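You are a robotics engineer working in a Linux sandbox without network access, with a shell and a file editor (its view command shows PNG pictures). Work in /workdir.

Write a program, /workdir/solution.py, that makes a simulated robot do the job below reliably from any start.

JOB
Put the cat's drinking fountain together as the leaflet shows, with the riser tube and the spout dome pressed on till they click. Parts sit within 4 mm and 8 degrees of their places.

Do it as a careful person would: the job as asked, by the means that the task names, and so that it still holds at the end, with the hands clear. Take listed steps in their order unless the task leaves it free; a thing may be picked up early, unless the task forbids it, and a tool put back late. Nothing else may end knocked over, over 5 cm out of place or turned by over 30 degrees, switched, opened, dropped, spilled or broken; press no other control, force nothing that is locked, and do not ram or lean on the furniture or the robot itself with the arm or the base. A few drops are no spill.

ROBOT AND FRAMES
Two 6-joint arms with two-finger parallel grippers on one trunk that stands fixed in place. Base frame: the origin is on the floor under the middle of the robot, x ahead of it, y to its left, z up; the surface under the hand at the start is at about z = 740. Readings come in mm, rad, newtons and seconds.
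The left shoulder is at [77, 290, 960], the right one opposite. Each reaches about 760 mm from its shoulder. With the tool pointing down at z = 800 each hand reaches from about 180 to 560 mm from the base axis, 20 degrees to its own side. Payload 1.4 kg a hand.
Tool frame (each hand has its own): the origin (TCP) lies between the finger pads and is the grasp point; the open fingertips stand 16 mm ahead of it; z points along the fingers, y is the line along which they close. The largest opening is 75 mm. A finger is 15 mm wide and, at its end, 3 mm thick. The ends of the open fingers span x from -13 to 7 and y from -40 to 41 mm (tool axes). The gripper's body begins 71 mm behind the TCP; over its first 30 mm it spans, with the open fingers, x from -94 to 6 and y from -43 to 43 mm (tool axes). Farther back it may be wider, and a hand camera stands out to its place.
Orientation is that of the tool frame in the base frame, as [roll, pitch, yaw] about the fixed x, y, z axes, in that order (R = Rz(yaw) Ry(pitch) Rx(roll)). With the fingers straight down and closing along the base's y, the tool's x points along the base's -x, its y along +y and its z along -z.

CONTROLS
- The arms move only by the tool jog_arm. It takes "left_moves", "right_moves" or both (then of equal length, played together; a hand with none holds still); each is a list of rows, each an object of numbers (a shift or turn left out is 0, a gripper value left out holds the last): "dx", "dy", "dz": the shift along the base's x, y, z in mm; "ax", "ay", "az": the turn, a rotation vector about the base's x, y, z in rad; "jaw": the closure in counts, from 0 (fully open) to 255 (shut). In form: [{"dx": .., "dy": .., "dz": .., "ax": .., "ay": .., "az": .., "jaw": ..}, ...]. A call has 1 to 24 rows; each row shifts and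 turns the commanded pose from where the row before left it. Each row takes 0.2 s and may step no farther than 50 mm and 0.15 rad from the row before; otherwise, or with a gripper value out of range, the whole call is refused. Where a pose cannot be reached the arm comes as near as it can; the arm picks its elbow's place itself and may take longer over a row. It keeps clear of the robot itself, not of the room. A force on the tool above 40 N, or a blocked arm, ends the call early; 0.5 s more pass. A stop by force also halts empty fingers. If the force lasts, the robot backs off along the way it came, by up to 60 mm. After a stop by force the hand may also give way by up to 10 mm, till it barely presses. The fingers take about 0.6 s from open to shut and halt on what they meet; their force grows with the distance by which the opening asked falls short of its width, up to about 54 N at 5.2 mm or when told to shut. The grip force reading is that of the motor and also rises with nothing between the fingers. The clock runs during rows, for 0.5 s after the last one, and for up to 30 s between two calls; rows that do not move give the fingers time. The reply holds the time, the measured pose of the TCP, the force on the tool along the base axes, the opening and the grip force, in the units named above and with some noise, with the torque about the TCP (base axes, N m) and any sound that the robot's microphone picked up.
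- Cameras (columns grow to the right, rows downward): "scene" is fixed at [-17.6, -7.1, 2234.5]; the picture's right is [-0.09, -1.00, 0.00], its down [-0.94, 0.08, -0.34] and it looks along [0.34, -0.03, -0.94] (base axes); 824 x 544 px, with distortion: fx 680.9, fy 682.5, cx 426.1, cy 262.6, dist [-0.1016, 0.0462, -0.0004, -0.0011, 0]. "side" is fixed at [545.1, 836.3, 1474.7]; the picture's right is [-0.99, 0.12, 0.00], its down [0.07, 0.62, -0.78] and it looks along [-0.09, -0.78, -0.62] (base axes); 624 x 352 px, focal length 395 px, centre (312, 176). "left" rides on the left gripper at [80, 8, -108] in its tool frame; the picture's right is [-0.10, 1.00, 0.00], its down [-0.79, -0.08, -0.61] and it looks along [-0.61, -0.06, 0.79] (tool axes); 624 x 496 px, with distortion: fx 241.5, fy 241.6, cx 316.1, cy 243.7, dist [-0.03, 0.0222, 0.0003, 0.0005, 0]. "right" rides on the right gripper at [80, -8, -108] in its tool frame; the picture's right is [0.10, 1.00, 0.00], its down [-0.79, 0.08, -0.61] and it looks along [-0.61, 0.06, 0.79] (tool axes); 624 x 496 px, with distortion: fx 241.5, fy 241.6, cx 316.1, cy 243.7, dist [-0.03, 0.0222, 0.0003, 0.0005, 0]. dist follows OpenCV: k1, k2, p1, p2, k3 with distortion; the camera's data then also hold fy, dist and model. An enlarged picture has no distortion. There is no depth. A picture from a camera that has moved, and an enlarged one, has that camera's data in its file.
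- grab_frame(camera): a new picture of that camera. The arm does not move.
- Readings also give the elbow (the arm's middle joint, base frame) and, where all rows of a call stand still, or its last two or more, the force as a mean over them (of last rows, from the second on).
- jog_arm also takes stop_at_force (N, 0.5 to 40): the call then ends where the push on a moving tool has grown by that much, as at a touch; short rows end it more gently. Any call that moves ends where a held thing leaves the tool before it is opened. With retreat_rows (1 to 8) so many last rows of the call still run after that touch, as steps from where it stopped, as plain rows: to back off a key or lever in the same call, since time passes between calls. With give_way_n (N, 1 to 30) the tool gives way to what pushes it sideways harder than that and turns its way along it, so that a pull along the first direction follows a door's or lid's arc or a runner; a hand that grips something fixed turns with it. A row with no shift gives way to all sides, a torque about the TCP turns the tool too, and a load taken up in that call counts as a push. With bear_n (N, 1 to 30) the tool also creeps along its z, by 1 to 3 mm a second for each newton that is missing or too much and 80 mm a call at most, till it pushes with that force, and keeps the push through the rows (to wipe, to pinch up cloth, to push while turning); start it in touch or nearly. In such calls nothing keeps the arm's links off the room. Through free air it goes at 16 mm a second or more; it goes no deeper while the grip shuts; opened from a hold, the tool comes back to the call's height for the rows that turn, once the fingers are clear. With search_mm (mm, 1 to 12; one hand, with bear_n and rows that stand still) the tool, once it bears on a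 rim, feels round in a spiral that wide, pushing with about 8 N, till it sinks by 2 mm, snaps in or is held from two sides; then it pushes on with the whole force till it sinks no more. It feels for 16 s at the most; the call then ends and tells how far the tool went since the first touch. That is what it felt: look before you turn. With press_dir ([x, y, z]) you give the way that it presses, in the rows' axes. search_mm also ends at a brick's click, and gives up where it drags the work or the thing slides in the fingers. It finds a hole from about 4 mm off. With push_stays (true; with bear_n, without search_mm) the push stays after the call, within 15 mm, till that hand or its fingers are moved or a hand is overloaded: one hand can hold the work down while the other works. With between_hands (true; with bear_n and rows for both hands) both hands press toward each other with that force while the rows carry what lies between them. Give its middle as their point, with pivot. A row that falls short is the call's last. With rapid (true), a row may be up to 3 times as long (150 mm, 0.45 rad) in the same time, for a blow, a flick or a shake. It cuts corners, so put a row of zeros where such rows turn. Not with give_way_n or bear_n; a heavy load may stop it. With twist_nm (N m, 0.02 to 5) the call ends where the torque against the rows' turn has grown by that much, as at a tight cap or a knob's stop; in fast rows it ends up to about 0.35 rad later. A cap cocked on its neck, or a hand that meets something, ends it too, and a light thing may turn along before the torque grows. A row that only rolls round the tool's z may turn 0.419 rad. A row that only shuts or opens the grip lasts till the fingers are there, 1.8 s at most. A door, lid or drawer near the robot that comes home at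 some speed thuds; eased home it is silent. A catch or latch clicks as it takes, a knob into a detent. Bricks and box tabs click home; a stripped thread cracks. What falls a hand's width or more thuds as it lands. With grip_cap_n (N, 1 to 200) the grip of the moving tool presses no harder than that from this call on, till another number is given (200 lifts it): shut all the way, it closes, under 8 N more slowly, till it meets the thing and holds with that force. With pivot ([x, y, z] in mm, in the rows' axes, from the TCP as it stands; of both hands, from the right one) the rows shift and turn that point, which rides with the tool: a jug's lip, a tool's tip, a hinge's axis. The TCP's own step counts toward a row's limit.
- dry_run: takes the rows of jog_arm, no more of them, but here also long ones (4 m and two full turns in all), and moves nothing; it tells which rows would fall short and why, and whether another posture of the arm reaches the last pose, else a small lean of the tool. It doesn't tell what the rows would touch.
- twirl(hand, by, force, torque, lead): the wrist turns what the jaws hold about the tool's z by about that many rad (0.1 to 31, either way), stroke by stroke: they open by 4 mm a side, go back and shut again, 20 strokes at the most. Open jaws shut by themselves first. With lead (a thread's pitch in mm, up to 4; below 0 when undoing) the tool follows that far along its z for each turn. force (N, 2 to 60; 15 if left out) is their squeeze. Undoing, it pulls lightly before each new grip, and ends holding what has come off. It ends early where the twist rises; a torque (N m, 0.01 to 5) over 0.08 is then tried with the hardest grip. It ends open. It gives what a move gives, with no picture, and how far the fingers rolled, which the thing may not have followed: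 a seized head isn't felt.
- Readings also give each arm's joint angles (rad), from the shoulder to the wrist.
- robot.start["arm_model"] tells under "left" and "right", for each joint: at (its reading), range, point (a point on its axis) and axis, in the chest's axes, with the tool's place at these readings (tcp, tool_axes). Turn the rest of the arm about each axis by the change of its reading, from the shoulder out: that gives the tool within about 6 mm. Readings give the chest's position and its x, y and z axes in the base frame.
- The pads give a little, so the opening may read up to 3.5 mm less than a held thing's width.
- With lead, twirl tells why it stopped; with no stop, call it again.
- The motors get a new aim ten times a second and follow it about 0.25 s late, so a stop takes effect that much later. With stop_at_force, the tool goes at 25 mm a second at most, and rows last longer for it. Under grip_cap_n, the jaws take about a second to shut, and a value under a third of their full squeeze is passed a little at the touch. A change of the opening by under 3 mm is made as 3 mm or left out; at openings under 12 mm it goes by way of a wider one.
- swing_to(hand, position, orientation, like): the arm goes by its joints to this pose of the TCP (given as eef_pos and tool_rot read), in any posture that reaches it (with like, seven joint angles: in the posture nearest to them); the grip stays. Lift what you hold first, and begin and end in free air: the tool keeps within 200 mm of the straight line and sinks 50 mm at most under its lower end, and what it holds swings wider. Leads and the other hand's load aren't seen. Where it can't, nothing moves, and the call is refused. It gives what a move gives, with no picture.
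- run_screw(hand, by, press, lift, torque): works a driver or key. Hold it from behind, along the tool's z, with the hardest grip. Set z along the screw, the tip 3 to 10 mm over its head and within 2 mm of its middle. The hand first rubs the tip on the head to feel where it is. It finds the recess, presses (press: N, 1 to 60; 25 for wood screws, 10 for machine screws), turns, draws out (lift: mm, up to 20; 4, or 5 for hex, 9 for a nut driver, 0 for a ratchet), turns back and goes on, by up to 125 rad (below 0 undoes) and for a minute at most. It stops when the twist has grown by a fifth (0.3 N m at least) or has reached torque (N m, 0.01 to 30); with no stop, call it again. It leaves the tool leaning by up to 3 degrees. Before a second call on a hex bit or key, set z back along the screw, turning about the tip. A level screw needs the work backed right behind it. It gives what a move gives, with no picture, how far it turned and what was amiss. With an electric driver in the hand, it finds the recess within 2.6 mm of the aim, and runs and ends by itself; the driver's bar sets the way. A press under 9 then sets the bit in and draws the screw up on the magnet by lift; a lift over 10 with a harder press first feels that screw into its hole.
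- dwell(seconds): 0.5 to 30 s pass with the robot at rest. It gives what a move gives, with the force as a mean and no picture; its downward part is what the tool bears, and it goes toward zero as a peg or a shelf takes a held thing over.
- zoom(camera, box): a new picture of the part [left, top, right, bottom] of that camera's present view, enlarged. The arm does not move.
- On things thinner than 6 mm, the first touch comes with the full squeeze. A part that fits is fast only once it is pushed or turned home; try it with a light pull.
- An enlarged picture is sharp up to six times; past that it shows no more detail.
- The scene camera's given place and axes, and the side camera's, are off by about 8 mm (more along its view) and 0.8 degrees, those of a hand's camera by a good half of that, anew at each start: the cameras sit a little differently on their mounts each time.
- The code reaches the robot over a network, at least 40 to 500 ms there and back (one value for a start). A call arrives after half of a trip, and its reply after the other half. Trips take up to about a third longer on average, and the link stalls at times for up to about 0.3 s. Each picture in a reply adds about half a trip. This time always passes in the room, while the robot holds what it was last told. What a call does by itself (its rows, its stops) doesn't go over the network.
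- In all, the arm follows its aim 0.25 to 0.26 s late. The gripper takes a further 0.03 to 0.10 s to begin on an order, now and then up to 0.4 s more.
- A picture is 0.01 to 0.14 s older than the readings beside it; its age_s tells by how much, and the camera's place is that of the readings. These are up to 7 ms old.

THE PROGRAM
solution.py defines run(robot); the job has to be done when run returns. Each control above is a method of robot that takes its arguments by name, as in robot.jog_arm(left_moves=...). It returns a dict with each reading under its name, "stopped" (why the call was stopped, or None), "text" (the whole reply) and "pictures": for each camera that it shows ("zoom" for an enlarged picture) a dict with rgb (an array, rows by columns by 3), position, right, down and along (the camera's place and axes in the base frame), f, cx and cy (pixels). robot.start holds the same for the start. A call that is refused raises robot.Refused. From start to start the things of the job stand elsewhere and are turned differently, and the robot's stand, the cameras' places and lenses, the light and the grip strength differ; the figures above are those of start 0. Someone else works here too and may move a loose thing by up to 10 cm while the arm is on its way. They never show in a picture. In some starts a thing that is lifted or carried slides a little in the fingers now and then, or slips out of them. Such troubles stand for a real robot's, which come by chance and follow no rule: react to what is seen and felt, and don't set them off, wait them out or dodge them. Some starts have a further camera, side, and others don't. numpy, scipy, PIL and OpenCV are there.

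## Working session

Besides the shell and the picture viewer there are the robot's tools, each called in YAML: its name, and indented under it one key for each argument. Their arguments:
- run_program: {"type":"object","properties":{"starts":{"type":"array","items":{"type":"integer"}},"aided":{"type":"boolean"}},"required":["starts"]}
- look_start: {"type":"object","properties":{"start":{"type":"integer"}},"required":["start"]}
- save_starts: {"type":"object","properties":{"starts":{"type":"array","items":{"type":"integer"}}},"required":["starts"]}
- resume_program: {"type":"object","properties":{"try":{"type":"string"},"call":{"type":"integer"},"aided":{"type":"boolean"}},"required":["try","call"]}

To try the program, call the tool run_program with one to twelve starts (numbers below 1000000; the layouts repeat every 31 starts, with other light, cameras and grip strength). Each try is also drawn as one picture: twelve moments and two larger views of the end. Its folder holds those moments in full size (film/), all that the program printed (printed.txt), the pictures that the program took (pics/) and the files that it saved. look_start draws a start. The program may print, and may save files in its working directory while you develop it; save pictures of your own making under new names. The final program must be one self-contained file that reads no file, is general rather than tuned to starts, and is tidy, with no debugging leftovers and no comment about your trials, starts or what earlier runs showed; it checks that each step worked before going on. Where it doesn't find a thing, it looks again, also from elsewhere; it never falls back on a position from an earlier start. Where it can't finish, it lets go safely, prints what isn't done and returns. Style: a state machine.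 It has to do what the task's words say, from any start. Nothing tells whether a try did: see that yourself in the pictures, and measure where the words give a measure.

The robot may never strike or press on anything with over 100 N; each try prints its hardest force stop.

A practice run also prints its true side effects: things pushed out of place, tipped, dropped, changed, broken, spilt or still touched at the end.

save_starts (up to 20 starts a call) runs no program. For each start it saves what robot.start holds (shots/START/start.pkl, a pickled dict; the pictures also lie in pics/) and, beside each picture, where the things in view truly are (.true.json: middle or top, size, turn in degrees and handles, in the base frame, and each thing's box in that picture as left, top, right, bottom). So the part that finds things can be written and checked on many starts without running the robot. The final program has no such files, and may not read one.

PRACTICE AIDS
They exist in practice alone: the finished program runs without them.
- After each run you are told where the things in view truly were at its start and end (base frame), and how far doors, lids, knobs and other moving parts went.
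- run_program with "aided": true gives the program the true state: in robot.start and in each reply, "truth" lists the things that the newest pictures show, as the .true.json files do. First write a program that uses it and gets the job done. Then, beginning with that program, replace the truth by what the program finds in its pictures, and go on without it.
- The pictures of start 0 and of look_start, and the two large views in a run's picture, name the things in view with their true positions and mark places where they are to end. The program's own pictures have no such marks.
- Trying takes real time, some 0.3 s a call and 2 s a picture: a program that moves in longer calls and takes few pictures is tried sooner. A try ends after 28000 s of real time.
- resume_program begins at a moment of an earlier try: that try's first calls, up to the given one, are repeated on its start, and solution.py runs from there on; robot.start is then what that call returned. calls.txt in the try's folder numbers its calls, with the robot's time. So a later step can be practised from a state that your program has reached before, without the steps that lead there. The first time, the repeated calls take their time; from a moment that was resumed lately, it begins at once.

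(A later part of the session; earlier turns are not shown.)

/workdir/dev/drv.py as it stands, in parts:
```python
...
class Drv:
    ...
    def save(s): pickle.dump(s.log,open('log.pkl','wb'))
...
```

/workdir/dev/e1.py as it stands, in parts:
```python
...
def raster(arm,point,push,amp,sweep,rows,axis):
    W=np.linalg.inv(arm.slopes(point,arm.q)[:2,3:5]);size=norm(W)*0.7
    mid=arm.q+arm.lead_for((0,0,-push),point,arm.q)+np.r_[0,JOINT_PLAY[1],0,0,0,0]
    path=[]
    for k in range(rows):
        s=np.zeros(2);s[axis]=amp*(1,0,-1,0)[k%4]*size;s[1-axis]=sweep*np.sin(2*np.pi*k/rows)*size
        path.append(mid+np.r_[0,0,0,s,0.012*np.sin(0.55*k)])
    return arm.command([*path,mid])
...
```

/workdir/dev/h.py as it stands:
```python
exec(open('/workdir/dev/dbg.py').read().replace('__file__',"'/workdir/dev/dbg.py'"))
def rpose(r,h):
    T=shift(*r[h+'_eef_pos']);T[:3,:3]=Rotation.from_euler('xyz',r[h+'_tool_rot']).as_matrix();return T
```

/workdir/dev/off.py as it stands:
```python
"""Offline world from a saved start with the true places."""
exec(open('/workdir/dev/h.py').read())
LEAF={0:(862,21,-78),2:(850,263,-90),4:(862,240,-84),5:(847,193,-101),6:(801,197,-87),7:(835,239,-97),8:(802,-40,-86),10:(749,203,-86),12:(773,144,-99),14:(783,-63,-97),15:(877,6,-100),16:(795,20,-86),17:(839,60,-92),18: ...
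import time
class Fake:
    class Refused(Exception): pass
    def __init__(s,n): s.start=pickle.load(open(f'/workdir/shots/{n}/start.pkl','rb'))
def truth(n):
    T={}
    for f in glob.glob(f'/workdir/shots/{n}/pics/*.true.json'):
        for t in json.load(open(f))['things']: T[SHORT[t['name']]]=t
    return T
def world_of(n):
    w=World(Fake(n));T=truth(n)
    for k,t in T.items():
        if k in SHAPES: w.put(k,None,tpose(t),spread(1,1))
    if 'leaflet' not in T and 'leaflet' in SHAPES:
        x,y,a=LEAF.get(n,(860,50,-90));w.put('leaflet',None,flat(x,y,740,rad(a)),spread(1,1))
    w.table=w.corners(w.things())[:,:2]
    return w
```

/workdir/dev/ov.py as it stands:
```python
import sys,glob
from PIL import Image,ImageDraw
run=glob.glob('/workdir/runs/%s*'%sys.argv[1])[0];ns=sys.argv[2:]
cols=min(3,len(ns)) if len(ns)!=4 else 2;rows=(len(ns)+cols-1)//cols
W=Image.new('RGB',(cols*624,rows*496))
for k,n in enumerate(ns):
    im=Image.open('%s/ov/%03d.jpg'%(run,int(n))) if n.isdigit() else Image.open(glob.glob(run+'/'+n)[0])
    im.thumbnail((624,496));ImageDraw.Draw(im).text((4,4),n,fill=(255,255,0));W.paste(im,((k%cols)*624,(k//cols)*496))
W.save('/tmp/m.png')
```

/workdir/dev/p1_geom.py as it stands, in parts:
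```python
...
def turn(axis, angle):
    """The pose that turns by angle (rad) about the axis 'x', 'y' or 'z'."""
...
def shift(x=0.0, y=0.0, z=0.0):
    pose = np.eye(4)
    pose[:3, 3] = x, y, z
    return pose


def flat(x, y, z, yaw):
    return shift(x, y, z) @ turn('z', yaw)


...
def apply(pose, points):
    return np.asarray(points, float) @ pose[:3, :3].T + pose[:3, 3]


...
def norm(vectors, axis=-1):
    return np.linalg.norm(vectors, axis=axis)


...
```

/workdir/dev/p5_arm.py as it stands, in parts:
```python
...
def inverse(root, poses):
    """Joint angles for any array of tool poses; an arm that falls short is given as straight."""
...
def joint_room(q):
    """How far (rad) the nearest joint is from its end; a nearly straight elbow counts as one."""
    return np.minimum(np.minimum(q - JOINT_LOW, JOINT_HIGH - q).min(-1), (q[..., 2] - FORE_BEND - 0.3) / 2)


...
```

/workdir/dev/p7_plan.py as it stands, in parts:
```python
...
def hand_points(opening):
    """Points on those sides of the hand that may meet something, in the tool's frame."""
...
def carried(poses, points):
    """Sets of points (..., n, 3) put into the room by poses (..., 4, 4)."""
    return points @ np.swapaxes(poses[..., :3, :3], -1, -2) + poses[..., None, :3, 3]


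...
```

run_program:
  starts: [18,49]
  aided: true

```text
start 18: the program ran to its end; ended at 93 s after 50 calls; force stops 0; side effects: cat hood is still touched; picture: runs/020_start18/film.png
truly, at the start (base frame, mm): fountain tank middle [418.0, 46.0, 782.0], turned -6.0 degrees; fountain pump middle [263.0, 89.0, 763.0], turned 64.0 degrees; foam block middle [401.0, 217.0, 755.0], turned -34.0 degrees; pump cover middle [507.0, 228.0, 760.0], turned -149.0 degrees; filter deck middle [420.0, 402.0, 752.0], turned -125.0 degrees; carbon filter middle [256.0, 244.0, 749.0], turned -164.0 degrees; drinking plate middle [450.0, -341.0, 754.0], turned -62.0 degrees; riser tube middle [256.0, -257.0, 790.0], turned -114.0 degrees; spout dome middle [414.0, -118.0, 757.0], turned 105.0 degrees; drying stand middle [240.0, -294.0, 753.0], turned -114.0 degrees
truly, at the end (base frame, mm): fountain tank middle [326.0, -24.0, 782.0], turned 45.0 degrees; fountain pump middle [263.0, 89.0, 763.0], turned 64.0 degrees; foam block middle [401.0, 217.0, 755.0], turned -34.0 degrees; pump cover middle [315.0, -14.0, 773.0], turned 44.0 degrees; filter deck middle [420.0, 402.0, 752.0], turned -125.0 degrees; carbon filter middle [256.0, 244.0, 749.0], turned -164.0 degrees; drinking plate middle [450.0, -341.0, 754.0], turned -62.0 degrees; riser tube middle [256.0, -257.0, 790.0], turned -114.0 degrees; spout dome middle [414.0, -118.0, 757.0], turned 105.0 degrees; drying stand middle [240.0, -294.0, 753.0], turned -114.0 degrees; leaflet middle [714.0, -8.0, 873.0], turned -81.0 degrees
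TypeError: only length-1 arrays can be converted to Python scalars

The above exception was the direct cause of the following exception:

Traceback (most recent call last):
  File "<string>", line 67, in experiment
  File "<string>", line 44, in exp_seek
  File "<string>", line 26, in raster
ValueError: setting an array element with a sequence.

start 49: the program ran to its end; ended at 135 s after 449 calls; force stops 0; side effects: none; picture: runs/020_start49/film.png
truly, at the start (base frame, mm): fountain tank middle [418.0, 46.0, 782.0], turned -6.0 degrees; fountain pump middle [263.0, 90.0, 763.0], turned 64.0 degrees; foam block middle [401.0, 217.0, 755.0], turned -34.0 degrees; pump cover middle [507.0, 228.0, 760.0], turned -149.0 degrees; filter deck middle [419.0, 402.0, 752.0], turned -125.0 degrees; carbon filter middle [256.0, 244.0, 749.0], turned -164.0 degrees; drinking plate middle [450.0, -341.0, 754.0], turned -62.0 degrees; riser tube middle [256.0, -257.0, 790.0], turned -114.0 degrees; spout dome middle [414.0, -118.0, 757.0], turned 105.0 degrees; drying stand middle [240.0, -294.0, 753.0], turned -114.0 degrees; leaflet middle [714.0, -8.0, 873.0], turned -81.0 degrees
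truly, at the end (base frame, mm): fountain tank middle [418.0, 46.0, 782.0], turned -6.0 degrees; fountain pump middle [263.0, 90.0, 763.0], turned 64.0 degrees; foam block middle [401.0, 216.0, 755.0], turned -33.0 degrees; pump cover middle [507.0, 228.0, 760.0], turned -149.0 degrees; filter deck middle [419.0, 402.0, 752.0], turned -125.0 degrees; carbon filter middle [256.0, 244.0, 749.0], turned -164.0 degrees; drinking plate middle [450.0, -341.0, 754.0], turned -62.0 degrees; riser tube middle [256.0, -257.0, 790.0], turned -114.0 degrees; spout dome middle [414.0, -118.0, 757.0], turned 105.0 degrees; drying stand middle [240.0, -294.0, 753.0], turned -114.0 degrees; leaflet middle [714.0, -8.0, 873.0], turned -81.0 degrees
```

```bash
cd /workdir; grep -E 'TRIAL|bear_n' runs/020_start18/log.txt | cut -c1-420; grep FOAM runs/020_start49/log.txt | cut -c1-250; python - <<'EOF'
import pickle,collections,re
z=pickle.load(open('/workdir/runs/020_start49/zone.pkl','rb'))
c=collections.Counter(re.sub(r'[-\d.]+','#',t)[:330] for _,_,t in z)
for k,v in c.most_common(8): print(v,k,'\n')
EOF
python dev/ov.py 020_start49 foam44.png foam35.png foam28.png foam22.png foam00.png foam50.png
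```

```text
  #42 left {'bear_n': 4, 'search_mm': 5, 'press_dir': [0, 0, -1]} F [-2.2, 0.6, 1.2] op 57.0 54.0 | the left tool went since the first touch: [6.1, 8.2, -0.7]
TRIAL 0 builtin miss [-1.2 -2.9] h0 7.4 [np.float64(9.2)] h 10.1 true z [751.0, 795.0] tank [326.0, -24.0, 782.0] 45.0 t 19 F [-2.2  0.6  1.2]
FOAM 44 45.1 0.1 {'name': 'foam block', 'centre': [401.0, 217.0, 755.0], 'size': [44.0, 22.0, 30.0], 'yaw': -34.0, 'tilt': 0, 'foot_top_z': [740.0, 770.0]} None
FOAM 35 35.3 0.1 {'name': 'foam block', 'centre': [401.0, 217.0, 755.0], 'size': [44.0, 22.0, 30.0], 'yaw': -34.0, 'tilt': 0, 'foot_top_z': [740.0, 770.0]} None
FOAM 28 28.3 0.1 {'name': 'foam block', 'centre': [401.0, 217.0, 755.0], 'size': [44.0, 22.0, 30.0], 'yaw': -34.0, 'tilt': 0, 'foot_top_z': [740.0, 770.0]} None
FOAM 22 22.1 0.0 {'name': 'foam block', 'centre': [401.0, 216.0, 755.0], 'size': [44.0, 22.0, 30.0], 'yaw': -33.0, 'tilt': 0, 'foot_top_z': [740.0, 770.0]} None
FOAM 15 14.9 1.5 {'name': 'foam block', 'centre': [401.0, 216.0, 755.0], 'size': [44.0, 22.0, 30.0], 'yaw': -33.0, 'tilt': 0, 'foot_top_z': [740.0, 770.0]} stopped in row 2 (left hand): the held thing left the tool; the commanded pose is now the meas
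FOAM 0 11.5 51.0 {'name': 'foam block', 'centre': [401.0, 216.0, 755.0], 'size': [44.0, 22.0, 30.0], 'yaw': -33.0, 'tilt': 1, 'foot_top_z': [740.0, 771.0]} None
FOAM 50 49.7 0.1 {'name': 'foam block', 'centre': [401.0, 216.0, 755.0], 'size': [44.0, 22.0, 30.0], 'yaw': -33.0, 'tilt': 0, 'foot_top_z': [740.0, 770.0]} None
226 every row is in reach 

51 right hand would fall short: row # (row #: the arm would meet the robot's body; short by # mm and # rad; no clear posture reaches the last pose from here; it does with the tool turned by [#, #, #] rad about the base axes) 

33 right hand would fall short: row # (row #: the arm would meet the robot's body; short by # mm and # rad; no clear posture reaches the last pose from here) 

33 right hand would fall short: row # (row #: joint # at its end (# is at the shoulder); short by # mm and # rad; another posture of the arm reaches the last pose) 

15 right hand would fall short: row #, #, # (row #: joint # at its end (# is at the shoulder); short by # mm and # rad; no clear posture reaches the last pose from here; it does with the tool turned by [#, #, #] rad about the base axes) 

15 right hand would fall short: row #, # (row #: joint # at its end (# is at the shoulder); short by # mm and # rad; another posture of the arm reaches the last pose) 

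15 right hand would fall short: row #, #, # (row #: joint # at its end (# is at the shoulder); short by # mm and # rad; another posture of the arm reaches the last pose) 

7 right hand would fall short: row #, #, # (row #: joint # at its end (# is at the shoulder); short by # mm and # rad; no clear posture reaches the last pose from here) 
```

View /tmp/m.png

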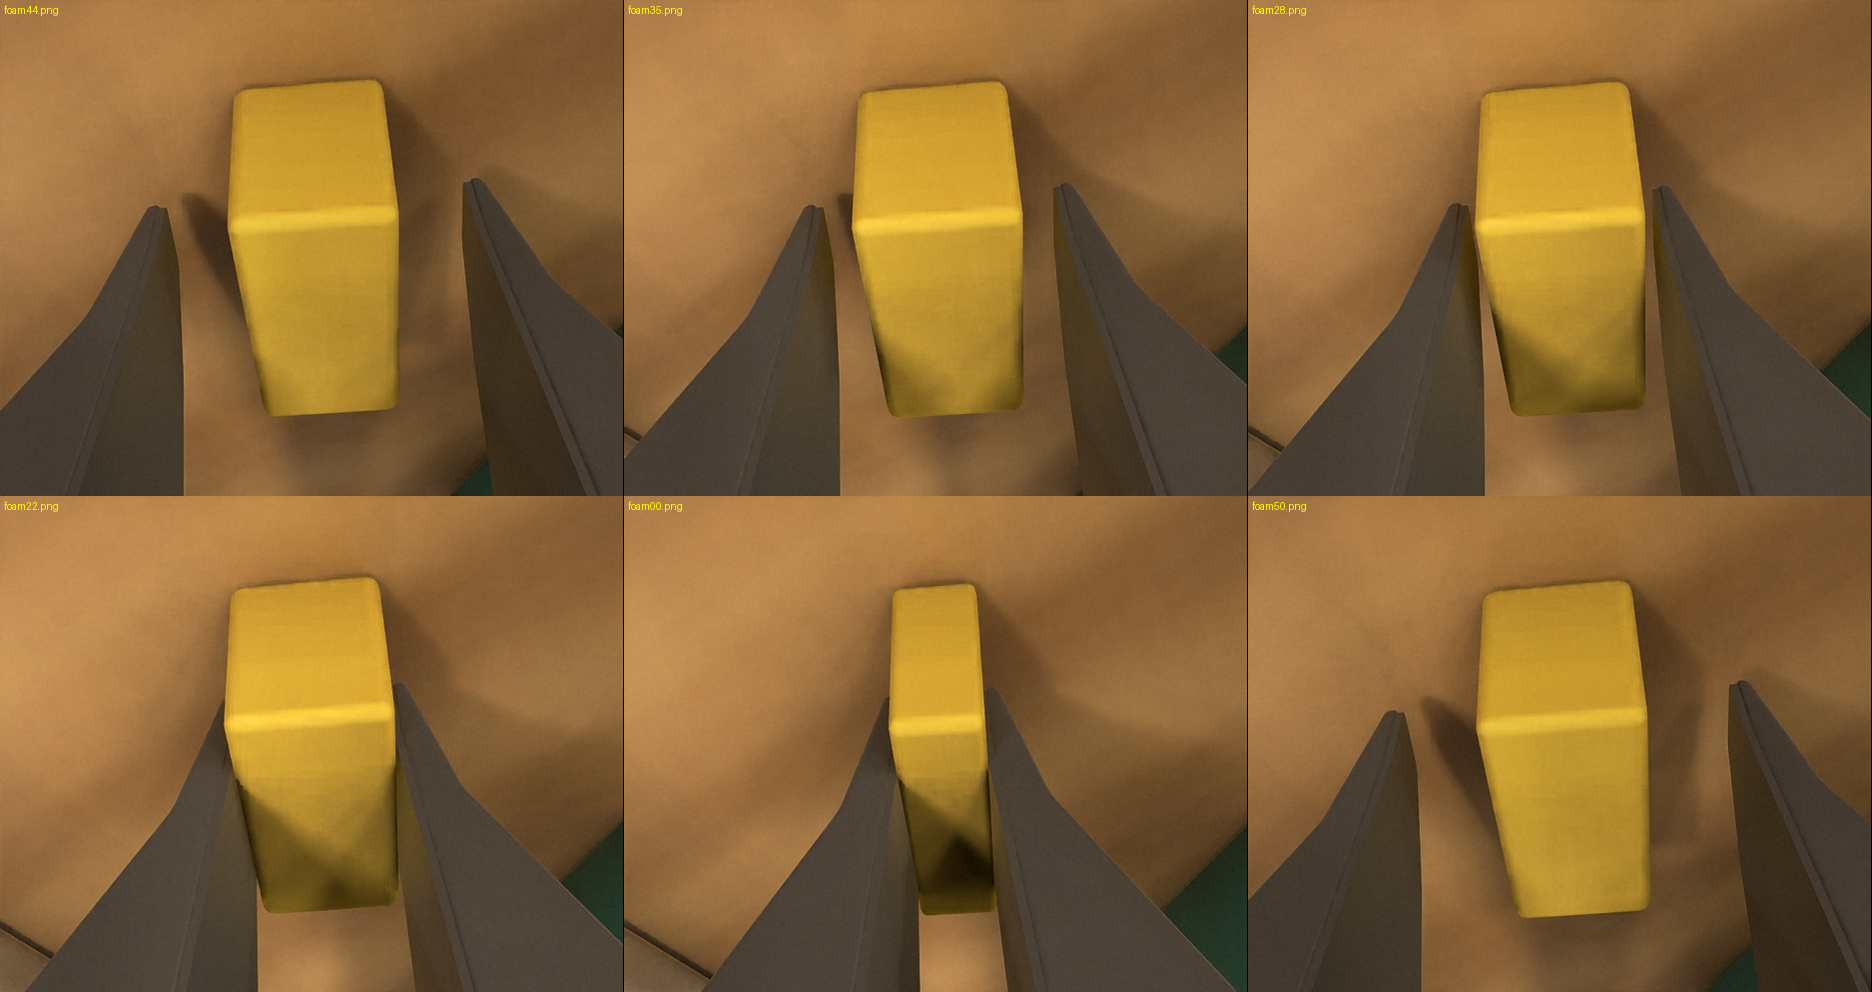

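```bash
cd /workdir; sed -i 's/\*size;s\[1-axis\]=sweep\*np.sin(2\*np.pi\*k\/rows)\*size/;s[1-axis]=sweep*np.sin(2*np.pi*k\/rows);s=s*norm(W)/' dev/e1.py; cat > /tmp/z.py <<'EOF'
exec(open('/workdir/dev/off.py').read())
import re
z=pickle.load(open('/workdir/runs/020_start49/zone.pkl','rb'))
w=world_of(18);arm=w.arms['right'];rows=[]
for T,q,t in z:
    if 'every row' in t: lab=0
    elif re.search(r"row 4 \(row 4: the arm would meet",t): lab=float(re.search(r'short by ([\d.]+) mm',t).group(1))
    else: continue
    upper = flat(*arm.root, q[0]) @ shift(20) @ turn('y', q[1]);el=apply(upper,(0,0,UPPER))
    P=apply(T,hand_points(30));k=P[:,0].argmin();low=P[P[:,2]<960]
    wr=apply(T,-WRIST_TO_TCP);j4=apply(upper@shift(0,0,UPPER)@turn('y',q[2]-FORE_BEND),(0,0,FORE))
    rows.append(np.r_[lab,T[:3,3],deg(np.arctan2(-T[1,0],-T[0,0])),deg(np.arccos(-T[2,2])),P[k],wr,j4,deg(q[:2])])
R=np.array(rows);print(len(R),(R[:,0]>0).sum());np.save('/tmp/R.npy',R)
np.set_printoptions(precision=0,suppress=True,linewidth=200)
R=R[np.argsort(R[:,6])]
for r in R[(R[:,0]>0)&(R[:,0]<25)][::1]: print(r)
print()
for r in R[R[:,0]==0][:25]: print(r)
EOF
OMP_NUM_THREADS=1 python /tmp/z.py
```

```text
318 92
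[  17.  216.   70.  760.   15.   12.   87.   36.  854.  225.   72.  932.  221.   63. 1005.   66.   42.]
[  17.  186. -243.  860.   56.   36.   89. -350.  905.  151. -295. 1020.  122. -297. 1088.    3.  -52.]
[  15.  236. -414.  760.    4.   12.  103. -423.  854.  244. -413.  932.  234. -407. 1005.  -32.   11.]
[  15.  186.  -76.  860.  116.   12.  107.  -22.  939.  182.  -69. 1032.  177.  -77. 1105.   62.    2.]
[   5.  265. -212.  920.   19.   36.  114. -263.  952.  206. -232. 1080.  167. -250. 1140.   25.  -35.]
[  15.  250. -397.  760.    3.   12.  116. -403.  854.  258. -396.  932.  246. -390. 1004.  -26.   12.]
[  16.  249.  -96.  760.   15.   12.  120. -130.  854.  257.  -94.  932.  248. -104. 1005.   46.   22.]
[  16.  171. -103.  860.   93.   24.  121.  -40.  955.  172. -130. 1030.  159. -151. 1099.   57.  -14.]
[  16.  256. -150.  760.   -0.   12.  122. -149.  854.  264. -150.  932.  254. -157. 1005.   36.   17.]
[  16.  187. -220.  860.   92.   24.  138. -249. 1030.  188. -248. 1030.  177. -252. 1103.   22.  -30.]
[  21.  279.   46.  760. -177.   15.  138.   40.  945.  194.   43.  909.  191.   35.  983.   69.   39.]
[  16.  193.  -80.  860.   79.   24.  139.  -97. 1030.  188. -107. 1030.  172. -130. 1098.   57.   -8.]
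[  15.  187.  -27.  860.   81.    0.  140.  -28.  920.  194.   16. 1026.  194.   16. 1100.   67.   21.]
[  15.  199.  114.  860.   81.   36.  141.   60. 1020.  190.   53. 1020.  175.   12. 1081.   70.   21.]
[  19.  244. -361.  800. -131.    0.  145. -405.  860.  215. -394.  966.  215. -394. 1040.  -31.   -2.]
[   4.  204. -155.  860.  110.   36.  146. -129.  966.  225. -213. 1020.  218. -217. 1094.   28.  -13.]
[  19.  282.   72.  800.  163.   15.  147.  113.  985.  201.   97.  949.  200.   96. 1023.   71.   44.]
[  23.  270.  -56.  800.   41.   36.  148. -133.  845.  223.  -97.  960.  196. -131. 1021.   51.    9.]
[   9.  307.  114.  920.  -10.   36.  149.  142.  952.  246.  125. 1080.  241.  113. 1153.   66.   43.]
[  23.  269. -269.  800.  -43.   36.  150. -188.  845.  224. -226.  960.  205. -235. 1032.   24.   -5.]
[   5.  256.   60.  760.   40.   12.  154.  -26.  854.  263.   65.  932.  256.   53. 1004.   61.   43.]
[  14.  201. -356.  860.   60.   15.  155. -392.  999.  243. -281. 1009.  254. -280. 1082.    6.   -8.]
[  15.  232. -187.  800.   76.   36.  167. -265. 1000.  217. -248.  960.  192. -256. 1029.   18.  -10.]
[  11.  224. -420.  800.  -76.    0.  177. -424.  860.  235. -463.  966.  235. -463. 1040.  -43.    9.]

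[   0.  183. -135.  920.   23.   12.   61. -188. 1014.  191. -132. 1092.  183. -142. 1164.   52.  -15.]
[   0.  208.  127.  920.   14.   24.   62.   90.  984.  181.  120. 1090.  176.  104. 1162.   74.   34.]
[   0.  172.  -24.  920.  164.    0.   65.  -41.  980.  129.  -12. 1086.  129.  -12. 1160.   76.    7.]
[   0.  172. -127.  920.  140.   12.   78. -108.  999.  165. -121. 1092.  164. -124. 1166.   60.  -14.]
[   0.  214.  -79.  800.   -0.   12.   81.  -78.  894.  223.  -79.  972.  217.  -86. 1045.   54.   13.]
[   0.  219. -205.  920.  165.   15.   82. -169. 1105.  136. -183. 1069.  133. -188. 1143.   57.  -31.]
[   0.  203. -201.  920.  -26.   12.   83. -142. 1014.  210. -205. 1092.  203. -209. 1165.   32.  -22.]
[   0.  191. -120.  920.   16.    0.   84. -151. 1040.  234. -108. 1086.  233. -109. 1160.   48.   -1.]
[   0.  230. -159.  800.  -16.   24.   86. -118.  864.  204. -152.  970.  193. -163. 1042.   46.   -1.]
[   0.  198.  -54.  920.  124.   15.   92.   20.  991.  150.   17. 1069.  153.   29. 1142.   74.   17.]
[   0.  178.   49.  920.   55.   12.   96.  -30. 1019.  183.   56. 1092.  178.   41. 1164.   71.   21.]
[   0.  175.   81.  920.  150.   24.   96.   74. 1015.  199.   67. 1090.  197.   61. 1164.   69.   26.]
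[   0.  204.   63.  920.  149.    0.   96.   75.  980.  167.   86. 1086.  166.   86. 1160.   75.   29.]
[   0.  202.  -73.  860.   55.   36.  103. -177.  905.  167. -124. 1020.  144. -161. 1080.   59.  -16.]
[   0.  200. -177.  920.  123.    0.  108. -119.  980.  176. -140. 1086.  176. -140. 1160.   54.  -15.]
[   0.  258. -403.  920.   14.   24.  112. -439.  984.  231. -409. 1090.  213. -398. 1160.  -33.  -19.]
[   0.  268. -194.  860.  -13.   36.  113. -157.  892.  208. -180. 1020.  185. -199. 1088.   39.  -17.]
[   0.  259.    3.  860.   15.   24.  114.  -36.  924.  232.   -4. 1030.  221.  -23. 1100.   60.   16.]
[   0.  232. -107.  920.  -38.   24.  114.  -14.  984.  211.  -90. 1090.  212.  -89. 1164.   54.   -1.]
[   0.  225.   -3.  760.    4.    0.  114.  -10.  880.  269.   -1.  926.  269.   -1. 1000.   55.   37.]
[   0.  214.   11.  760.   28.    0.  116.  -41.  880.  252.   32.  926.  252.   32. 1000.   60.   40.]
[   0.  220.  -90.  860.  138.    0.  116.  -58.  920.  187.  -61. 1026.  187.  -61. 1100.   62.    7.]
[   0.  215. -391.  920.  -28.    0.  117. -338. 1040.  253. -412. 1086.  253. -412. 1160.  -30.   -9.]
[   0.  215. -225.  860.   28.    0.  117. -277.  980.  254. -205. 1026.  254. -205. 1100.   26.   -5.]
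[   0.  222.  -44.  860.   20.    0.  118.  -83.  980.  263.  -28. 1026.  263.  -28. 1100.   53.   20.]
```

run_program:
  starts: [18]
  aided: true

```text
start 18: the program ran to its end; ended at 68 s after 38 calls; force stops 0; side effects: cat hood is still touched; picture: runs/021_start18/film.png
truly, at the start (base frame, mm): fountain tank middle [418.0, 46.0, 782.0], turned -6.0 degrees; fountain pump middle [263.0, 89.0, 763.0], turned 64.0 degrees; foam block middle [401.0, 217.0, 755.0], turned -34.0 degrees; pump cover middle [507.0, 228.0, 760.0], turned -149.0 degrees; filter deck middle [420.0, 402.0, 752.0], turned -125.0 degrees; carbon filter middle [256.0, 244.0, 749.0], turned -164.0 degrees; drinking plate middle [450.0, -341.0, 754.0], turned -62.0 degrees; riser tube middle [256.0, -257.0, 790.0], turned -114.0 degrees; spout dome middle [414.0, -118.0, 757.0], turned 105.0 degrees; drying stand middle [240.0, -294.0, 753.0], turned -114.0 degrees
truly, at the end (base frame, mm): fountain tank middle [326.0, -22.0, 782.0], turned 45.0 degrees; fountain pump middle [263.0, 89.0, 763.0], turned 64.0 degrees; foam block middle [401.0, 217.0, 755.0], turned -34.0 degrees; pump cover middle [326.0, 8.0, 773.0], turned 48.0 degrees; filter deck middle [420.0, 402.0, 752.0], turned -125.0 degrees; carbon filter middle [256.0, 244.0, 749.0], turned -164.0 degrees; drinking plate middle [450.0, -341.0, 754.0], turned -62.0 degrees; riser tube middle [256.0, -257.0, 790.0], turned -114.0 degrees; spout dome middle [414.0, -118.0, 757.0], turned 105.0 degrees; drying stand middle [240.0, -294.0, 753.0], turned -114.0 degrees; leaflet middle [714.0, -8.0, 873.0], turned -81.0 degrees
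Traceback (most recent call last):
  File "<string>", line 67, in experiment
  File "<string>", line 35, in exp_seek
  File "/workdir/dev/p9_job.py", line 119, in look_at_work
    return self.look(margin, ['tank', *self.fitted], ['tank'])
           ~~~~~~~~~^^^^^^^^^^^^^^^^^^^^^^^^^^^^^^^^^^^^^^^^^^
  File "/workdir/dev/p9_job.py", line 114, in look
    raise Setback('not where expected: ' + ', '.join(sorted(gone)))
<run_path>.Setback: not where expected: cover
```

```bash
cd /workdir; tail -24 runs/021_start18/log.txt | grep -v File | cut -c1-200 | head -19; ls runs/021_start18/ov | grep jpg | tail -4;  python dev/ov.py 021_start18 34 36 38
```

```text
== #28 t=50 real=69 take cover true c=[507.0, 228.0, 760.0] yaw=-149.0 tilt=0 z=[740.0, 780.0] | est [507.6 228.4 739.8] yaw -149.2 lean 0.1
  #29 see left cover m=0.70 sh=1.00 d=[ 0.4  1.3 -0.1  0.2 -0.3 -0.1] sd=[1.1 2.3 1.3 0.5 0.5 0.5] 0.1s
  #30 move l [ -1.5   1.4 -29.8   0.1   0.0   0.2] -> [ 0.3  0.7 -1.4  0.3 -0.3  0.0] F [-1.  -0.9  1.1] calls 1 
  !! TRUTH moved cover [507.0, 228.0, 760.0] -149.0 -> [507.0, 230.0, 760.0] -168.0 #31
  #31 left {} F [0.5, -0.5, -0.3] op 56.7 54.7 | 
  #32 move l [ 0.0  0.0 35.0  0.0  0.0  0.0] -> [ 0.9  0.9  2.4  0.0 -0.2  0.1] F [-0.7  0.3 -0.6] calls 1 
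  #33 see left cover m=0.61 sh=0.83 d=[-0.4  1.9  0.2 -0.4  0.2 -0.2] sd=[1.6 2.0 2.1 3.0 3.0 3.0] 0.1s
== #33 t=55 real=78 carry cover true c=[506.0, 230.0, 792.0] yaw=-168.0 tilt=0 z=[772.0, 812.0] | est [506.6 230.4 772.6] yaw -167.4 lean 0.5
  #36 see left tank m=0.81 sh=0.62 d=[-12.8  -7.5  -3.2  -0.3   0.4   0.0] sd=[7.0 6.9 5.1 1.6 1.6 1.7] 0.2s
  #36 see left cover m=0.60 sh=0.85 d=[ 0.2  0.2 -6.8  0.6 -0.2  0.3] sd=[1.5 1.5 1.5 3.1 3.1 3.0] 0.2s
  #37 left {} F [1.4, -1.3, 0.0] op 0.0 40.1 | stopped in row 13 (left hand): the held thing left the tool; the commanded pose is now the measured one
  #37 move l [ -9.6  -4.2 -77.3  -0.8   0.3  -0.3] -> [-1.6 -0.0 -6.9 -0.1  0.0 -0.1] F [ 1.4 -1.3  0. ] calls 1 stopped in row 13 (left hand): the held thing left the tool; the commanded pose is now 
  #38 see left tank m=0.82 sh=0.52 d=[-0.0 -0.4  0.3 -0.1  0.1  0.1] sd=[2.7 2.5 2.1 0.7 0.7 0.7] 0.2s
  #38 see left cover m=0.14 sh=0.83 d=[-0.6  0.6 -0.1 -0.2 -0.2  0.1] sd=[0.4 0.4 0.5 0.7 0.7 0.6] 0.4s
Traceback (most recent call last):
<run_path>.Setback: not where expected: cover
029.jpg
033.jpg
036.jpg
038.jpgTraceback (most recent call last):
  File "/workdir/dev/ov.py", line 7, in <module>
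    im=Image.open('%s/ov/%03d.jpg'%(run,int(n))) if n.isdigit() else Image.open(glob.glob(run+'/'+n)[0])
       ~~~~~~~~~~^^^^^^^^^^^^^^^^^^^^^^^^^^^^^^^
    fp = builtins.open(filename, "rb")
FileNotFoundError: [Errno 2] No such file or directory: '/workdir/runs/021_start18/ov/034.jpg'
```

View /tmp/m.png

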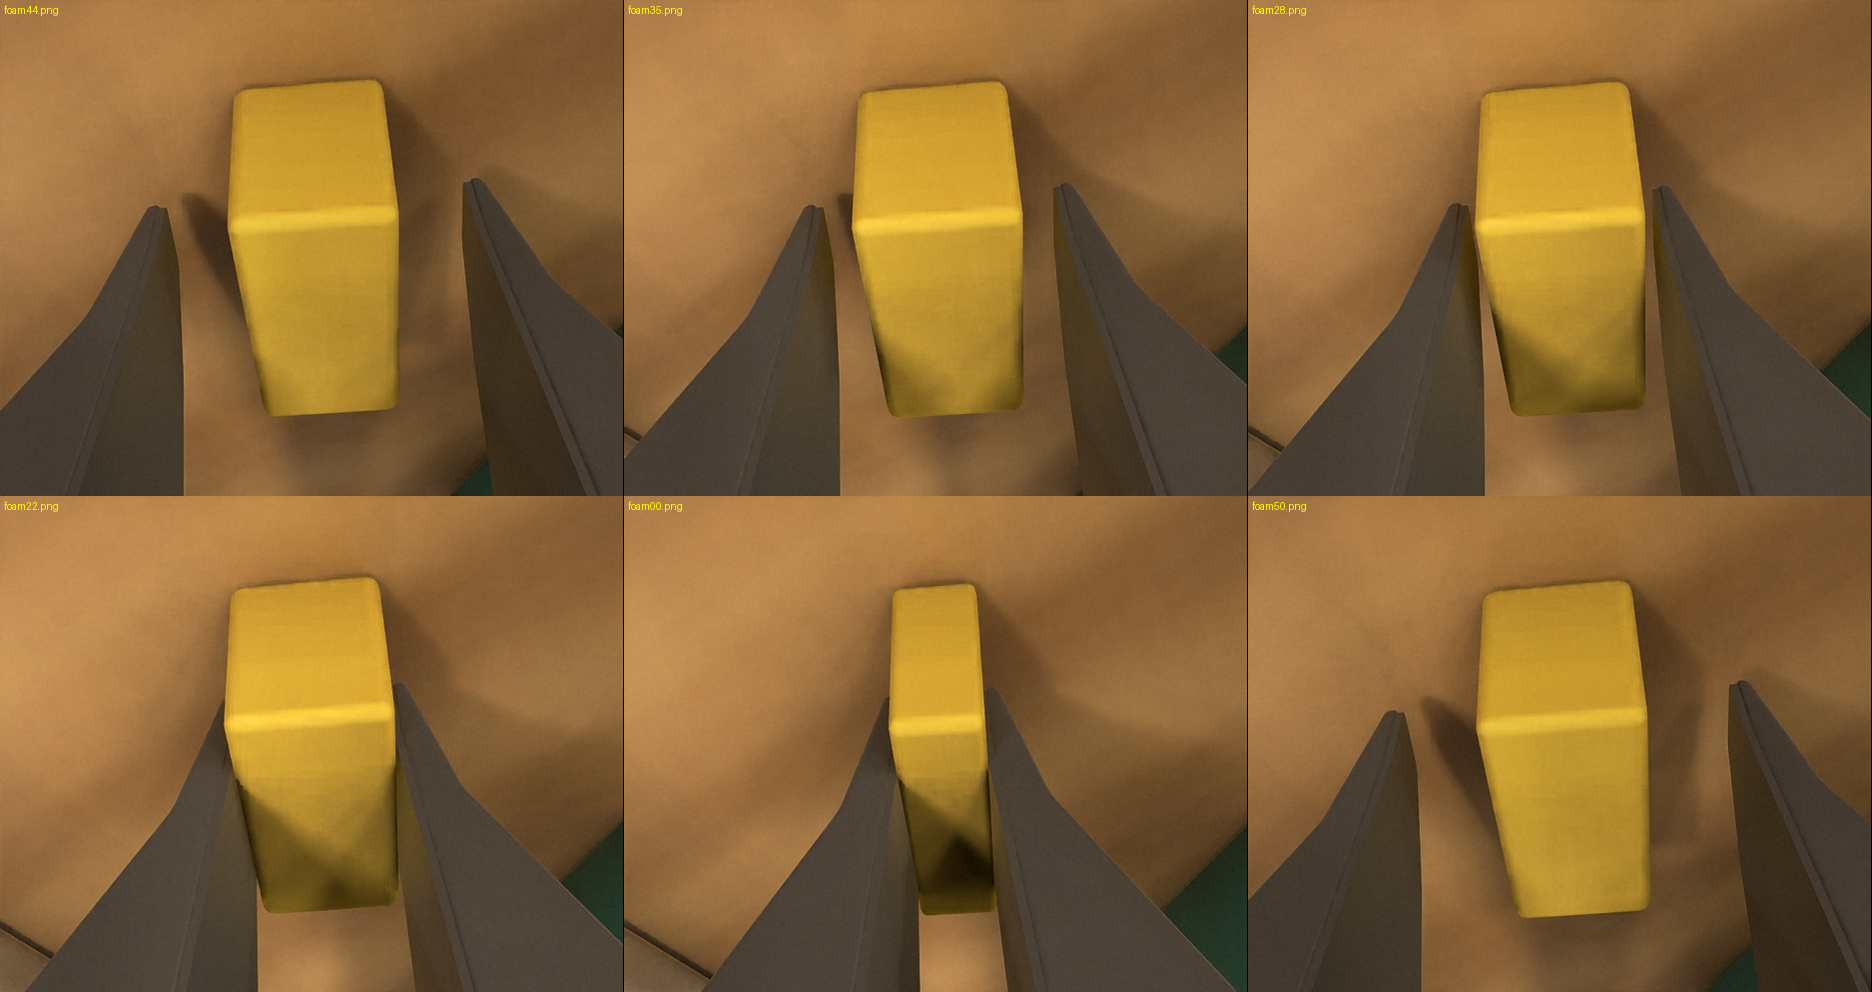

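```bash
cd /workdir; cat > /tmp/z.py <<'EOF'
exec(open('/workdir/dev/off.py').read())
import re
z=pickle.load(open('/workdir/runs/020_start49/zone.pkl','rb'))
w=world_of(18);arm=w.arms['right'];Ts=[];L=[]
for T,q,t in z:
    if 'every row' in t: lab=0
    elif re.search(r"row 4 \(row 4: the arm would meet",t): lab=1
    else: continue
    Ts.append(T);L.append(lab)
Ts=np.array(Ts);L=np.array(L)>0
rail=np.array([(x,y,z) for x in(-60,8) for y in(-85,85) for z in(-62,-85)],float)
for nm,pts in(('plain',hand_points(75)),('rail',np.vstack([hand_points(75),rail]))):
    P=carried(Ts,pts);res=[]
    sh=((norm(P[...,:2]-(77,-290))<75)&(P[...,2]<1010)).any(1)
    for X in range(130,215,5):
        for Z in range(830,950,5):
            hit=((P[...,0]<X)&(P[...,2]<Z)).any(1)|sh
            res.append(((L&~hit).sum()*3+(hit&~L).sum(),(L&~hit).sum(),(hit&~L).sum(),X,Z))
    res.sort();print(nm,[tuple(int(v) for v in r) for r in res[:8]])
    _,_,_,X,Z=res[0];hit=((P[...,0]<X)&(P[...,2]<Z)).any(1)|sh
    for T in Ts[L&~hit]: print('  missed',T[:3,3].round(),round(deg(np.arctan2(-T[1,0],-T[0,0]))),round(deg(np.arccos(-T[2,2]))),deg(inverse(arm.root,T)).round())
for T,q,t in z:
    if 'at its end' in t and joint_room(q)>0.2 and 'row 4 (' in t: print(deg(q).round(),t[:150]);break
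print(collections.Counter(re.search(r'row (\d): joint (\d)',t).groups() for T,q,t in z if 'at its end' in t and re.search(r'row (\d): joint (\d)',t)))
EOF
OMP_NUM_THREADS=1 python /tmp/z.py
```

```text
plain [(30, 5, 15, 165, 855), (31, 6, 13, 165, 845), (31, 6, 13, 165, 850), (32, 4, 20, 165, 860), (32, 4, 20, 165, 865), (32, 4, 20, 165, 870), (33, 4, 21, 165, 875), (34, 5, 19, 170, 845)]
  missed [307. 114. 920.] -10 36 [66. 43. 61. 67. 35. 73.]
  missed [242. 174. 760.] 107 36 [ 64.  49.  90.  12. -23. -37.]
  missed [257. 180. 860.] 16 24 [70. 53. 54. 58. 19. 51.]
  missed [ 224. -420.  800.] -76 0 [-43.   9. 140.  31.   0.  33.]
  missed [290. 102. 760.] 79 24 [ 59.  45.  95.  17.  -8. -18.]
rail [(37, 5, 22, 160, 855), (38, 4, 26, 165, 855), (39, 3, 30, 160, 870), (39, 3, 30, 160, 875), (39, 5, 24, 165, 850), (41, 4, 29, 160, 865), (41, 6, 23, 165, 845), (42, 3, 33, 160, 880)]
  missed [307. 114. 920.] -10 36 [66. 43. 61. 67. 35. 73.]
  missed [257. 180. 860.] 16 24 [70. 53. 54. 58. 19. 51.]
  missed [ 224. -420.  800.] -76 0 [-43.   9. 140.  31.   0.  33.]
  missed [290. 102. 760.] 79 24 [ 59.  45.  95.  17.  -8. -18.]
  missed [ 204. -155.  860.] 110 36 [ 28. -13. 146.  41. -36. -80.]
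Counter({('2', '4'): 49, ('3', '4'): 47, ('1', '4'): 2})
```

```bash
cd /workdir; ls -la dev; wc -l dev/p*.py; cat solution.py; cat dev/h.py
```

```text
total 188
drwxr-xr-x 3 agent agent  4096 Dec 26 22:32 .
drwxr-xr-x 7 agent agent  4096 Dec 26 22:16 ..
drwxr-xr-x 2 agent agent  4096 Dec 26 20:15 __pycache__
-rw-r--r-- 1 agent agent  4280 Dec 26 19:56 bundle.py
-rw-r--r-- 1 agent agent  4028 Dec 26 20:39 bundle2.py
-rw-r--r-- 1 agent agent  1684 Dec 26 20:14 dbg.py
-rw-r--r-- 1 agent agent  2502 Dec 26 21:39 dbg2.py
-rw-r--r-- 1 agent agent  4474 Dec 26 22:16 dbg3.py
-rw-r--r-- 1 agent agent  1914 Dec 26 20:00 drv.py
-rw-r--r-- 1 agent agent  3916 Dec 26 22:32 e1.py
-rw-r--r-- 1 agent agent  1501 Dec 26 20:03 fing.py
-rw-r--r-- 1 agent agent  3180 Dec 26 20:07 fing2.py
-rw-r--r-- 1 agent agent   205 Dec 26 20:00 h.py
-rw-r--r-- 1 agent agent  1219 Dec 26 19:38 k0.py
-rw-r--r-- 1 agent agent  1499 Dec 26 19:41 kin.py
-rw-r--r-- 1 agent agent   762 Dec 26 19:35 lay.py
-rw-r--r-- 1 agent agent   736 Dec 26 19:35 mont.py
-rw-r--r-- 1 agent agent   981 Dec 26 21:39 off.py
-rw-r--r-- 1 agent agent   493 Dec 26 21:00 ov.py
-rw-r--r-- 1 agent agent  1781 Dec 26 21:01 p1_geom.py
-rw-r--r-- 1 agent agent  6156 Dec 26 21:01 p2_shape.py
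-rw-r--r-- 1 agent agent  4644 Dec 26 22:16 p3_parts.py
-rw-r--r-- 1 agent agent 10757 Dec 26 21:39 p4_fit.py
-rw-r--r-- 1 agent agent 11157 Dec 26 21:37 p5_arm.py
-rw-r--r-- 1 agent agent  9536 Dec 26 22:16 p6_world.py
-rw-r--r-- 1 agent agent 16603 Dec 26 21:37 p7_plan.py
-rw-r--r-- 1 agent agent  7787 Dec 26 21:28 p8_find.py
-rw-r--r-- 1 agent agent 12653 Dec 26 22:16 p9_job.py
-rw-r--r-- 1 agent agent   771 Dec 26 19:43 plot.py
   76 dev/p1_geom.py
  134 dev/p2_shape.py
   88 dev/p3_parts.py
  222 dev/p4_fit.py
  222 dev/p5_arm.py
  190 dev/p6_world.py
  328 dev/p7_plan.py
  146 dev/p8_find.py
  299 dev/p9_job.py
   13 dev/plot.py
 1718 total
for _f in('h','dbg2','dbg3','e1'): exec(open('/workdir/dev/%s.py'%_f).read())
def run(robot):
    experiment(robot)
exec(open('/workdir/dev/dbg.py').read().replace('__file__',"'/workdir/dev/dbg.py'"))
def rpose(r,h):
    T=shift(*r[h+'_eef_pos']);T[:3,:3]=Rotation.from_euler('xyz',r[h+'_tool_rot']).as_matrix();return T
```

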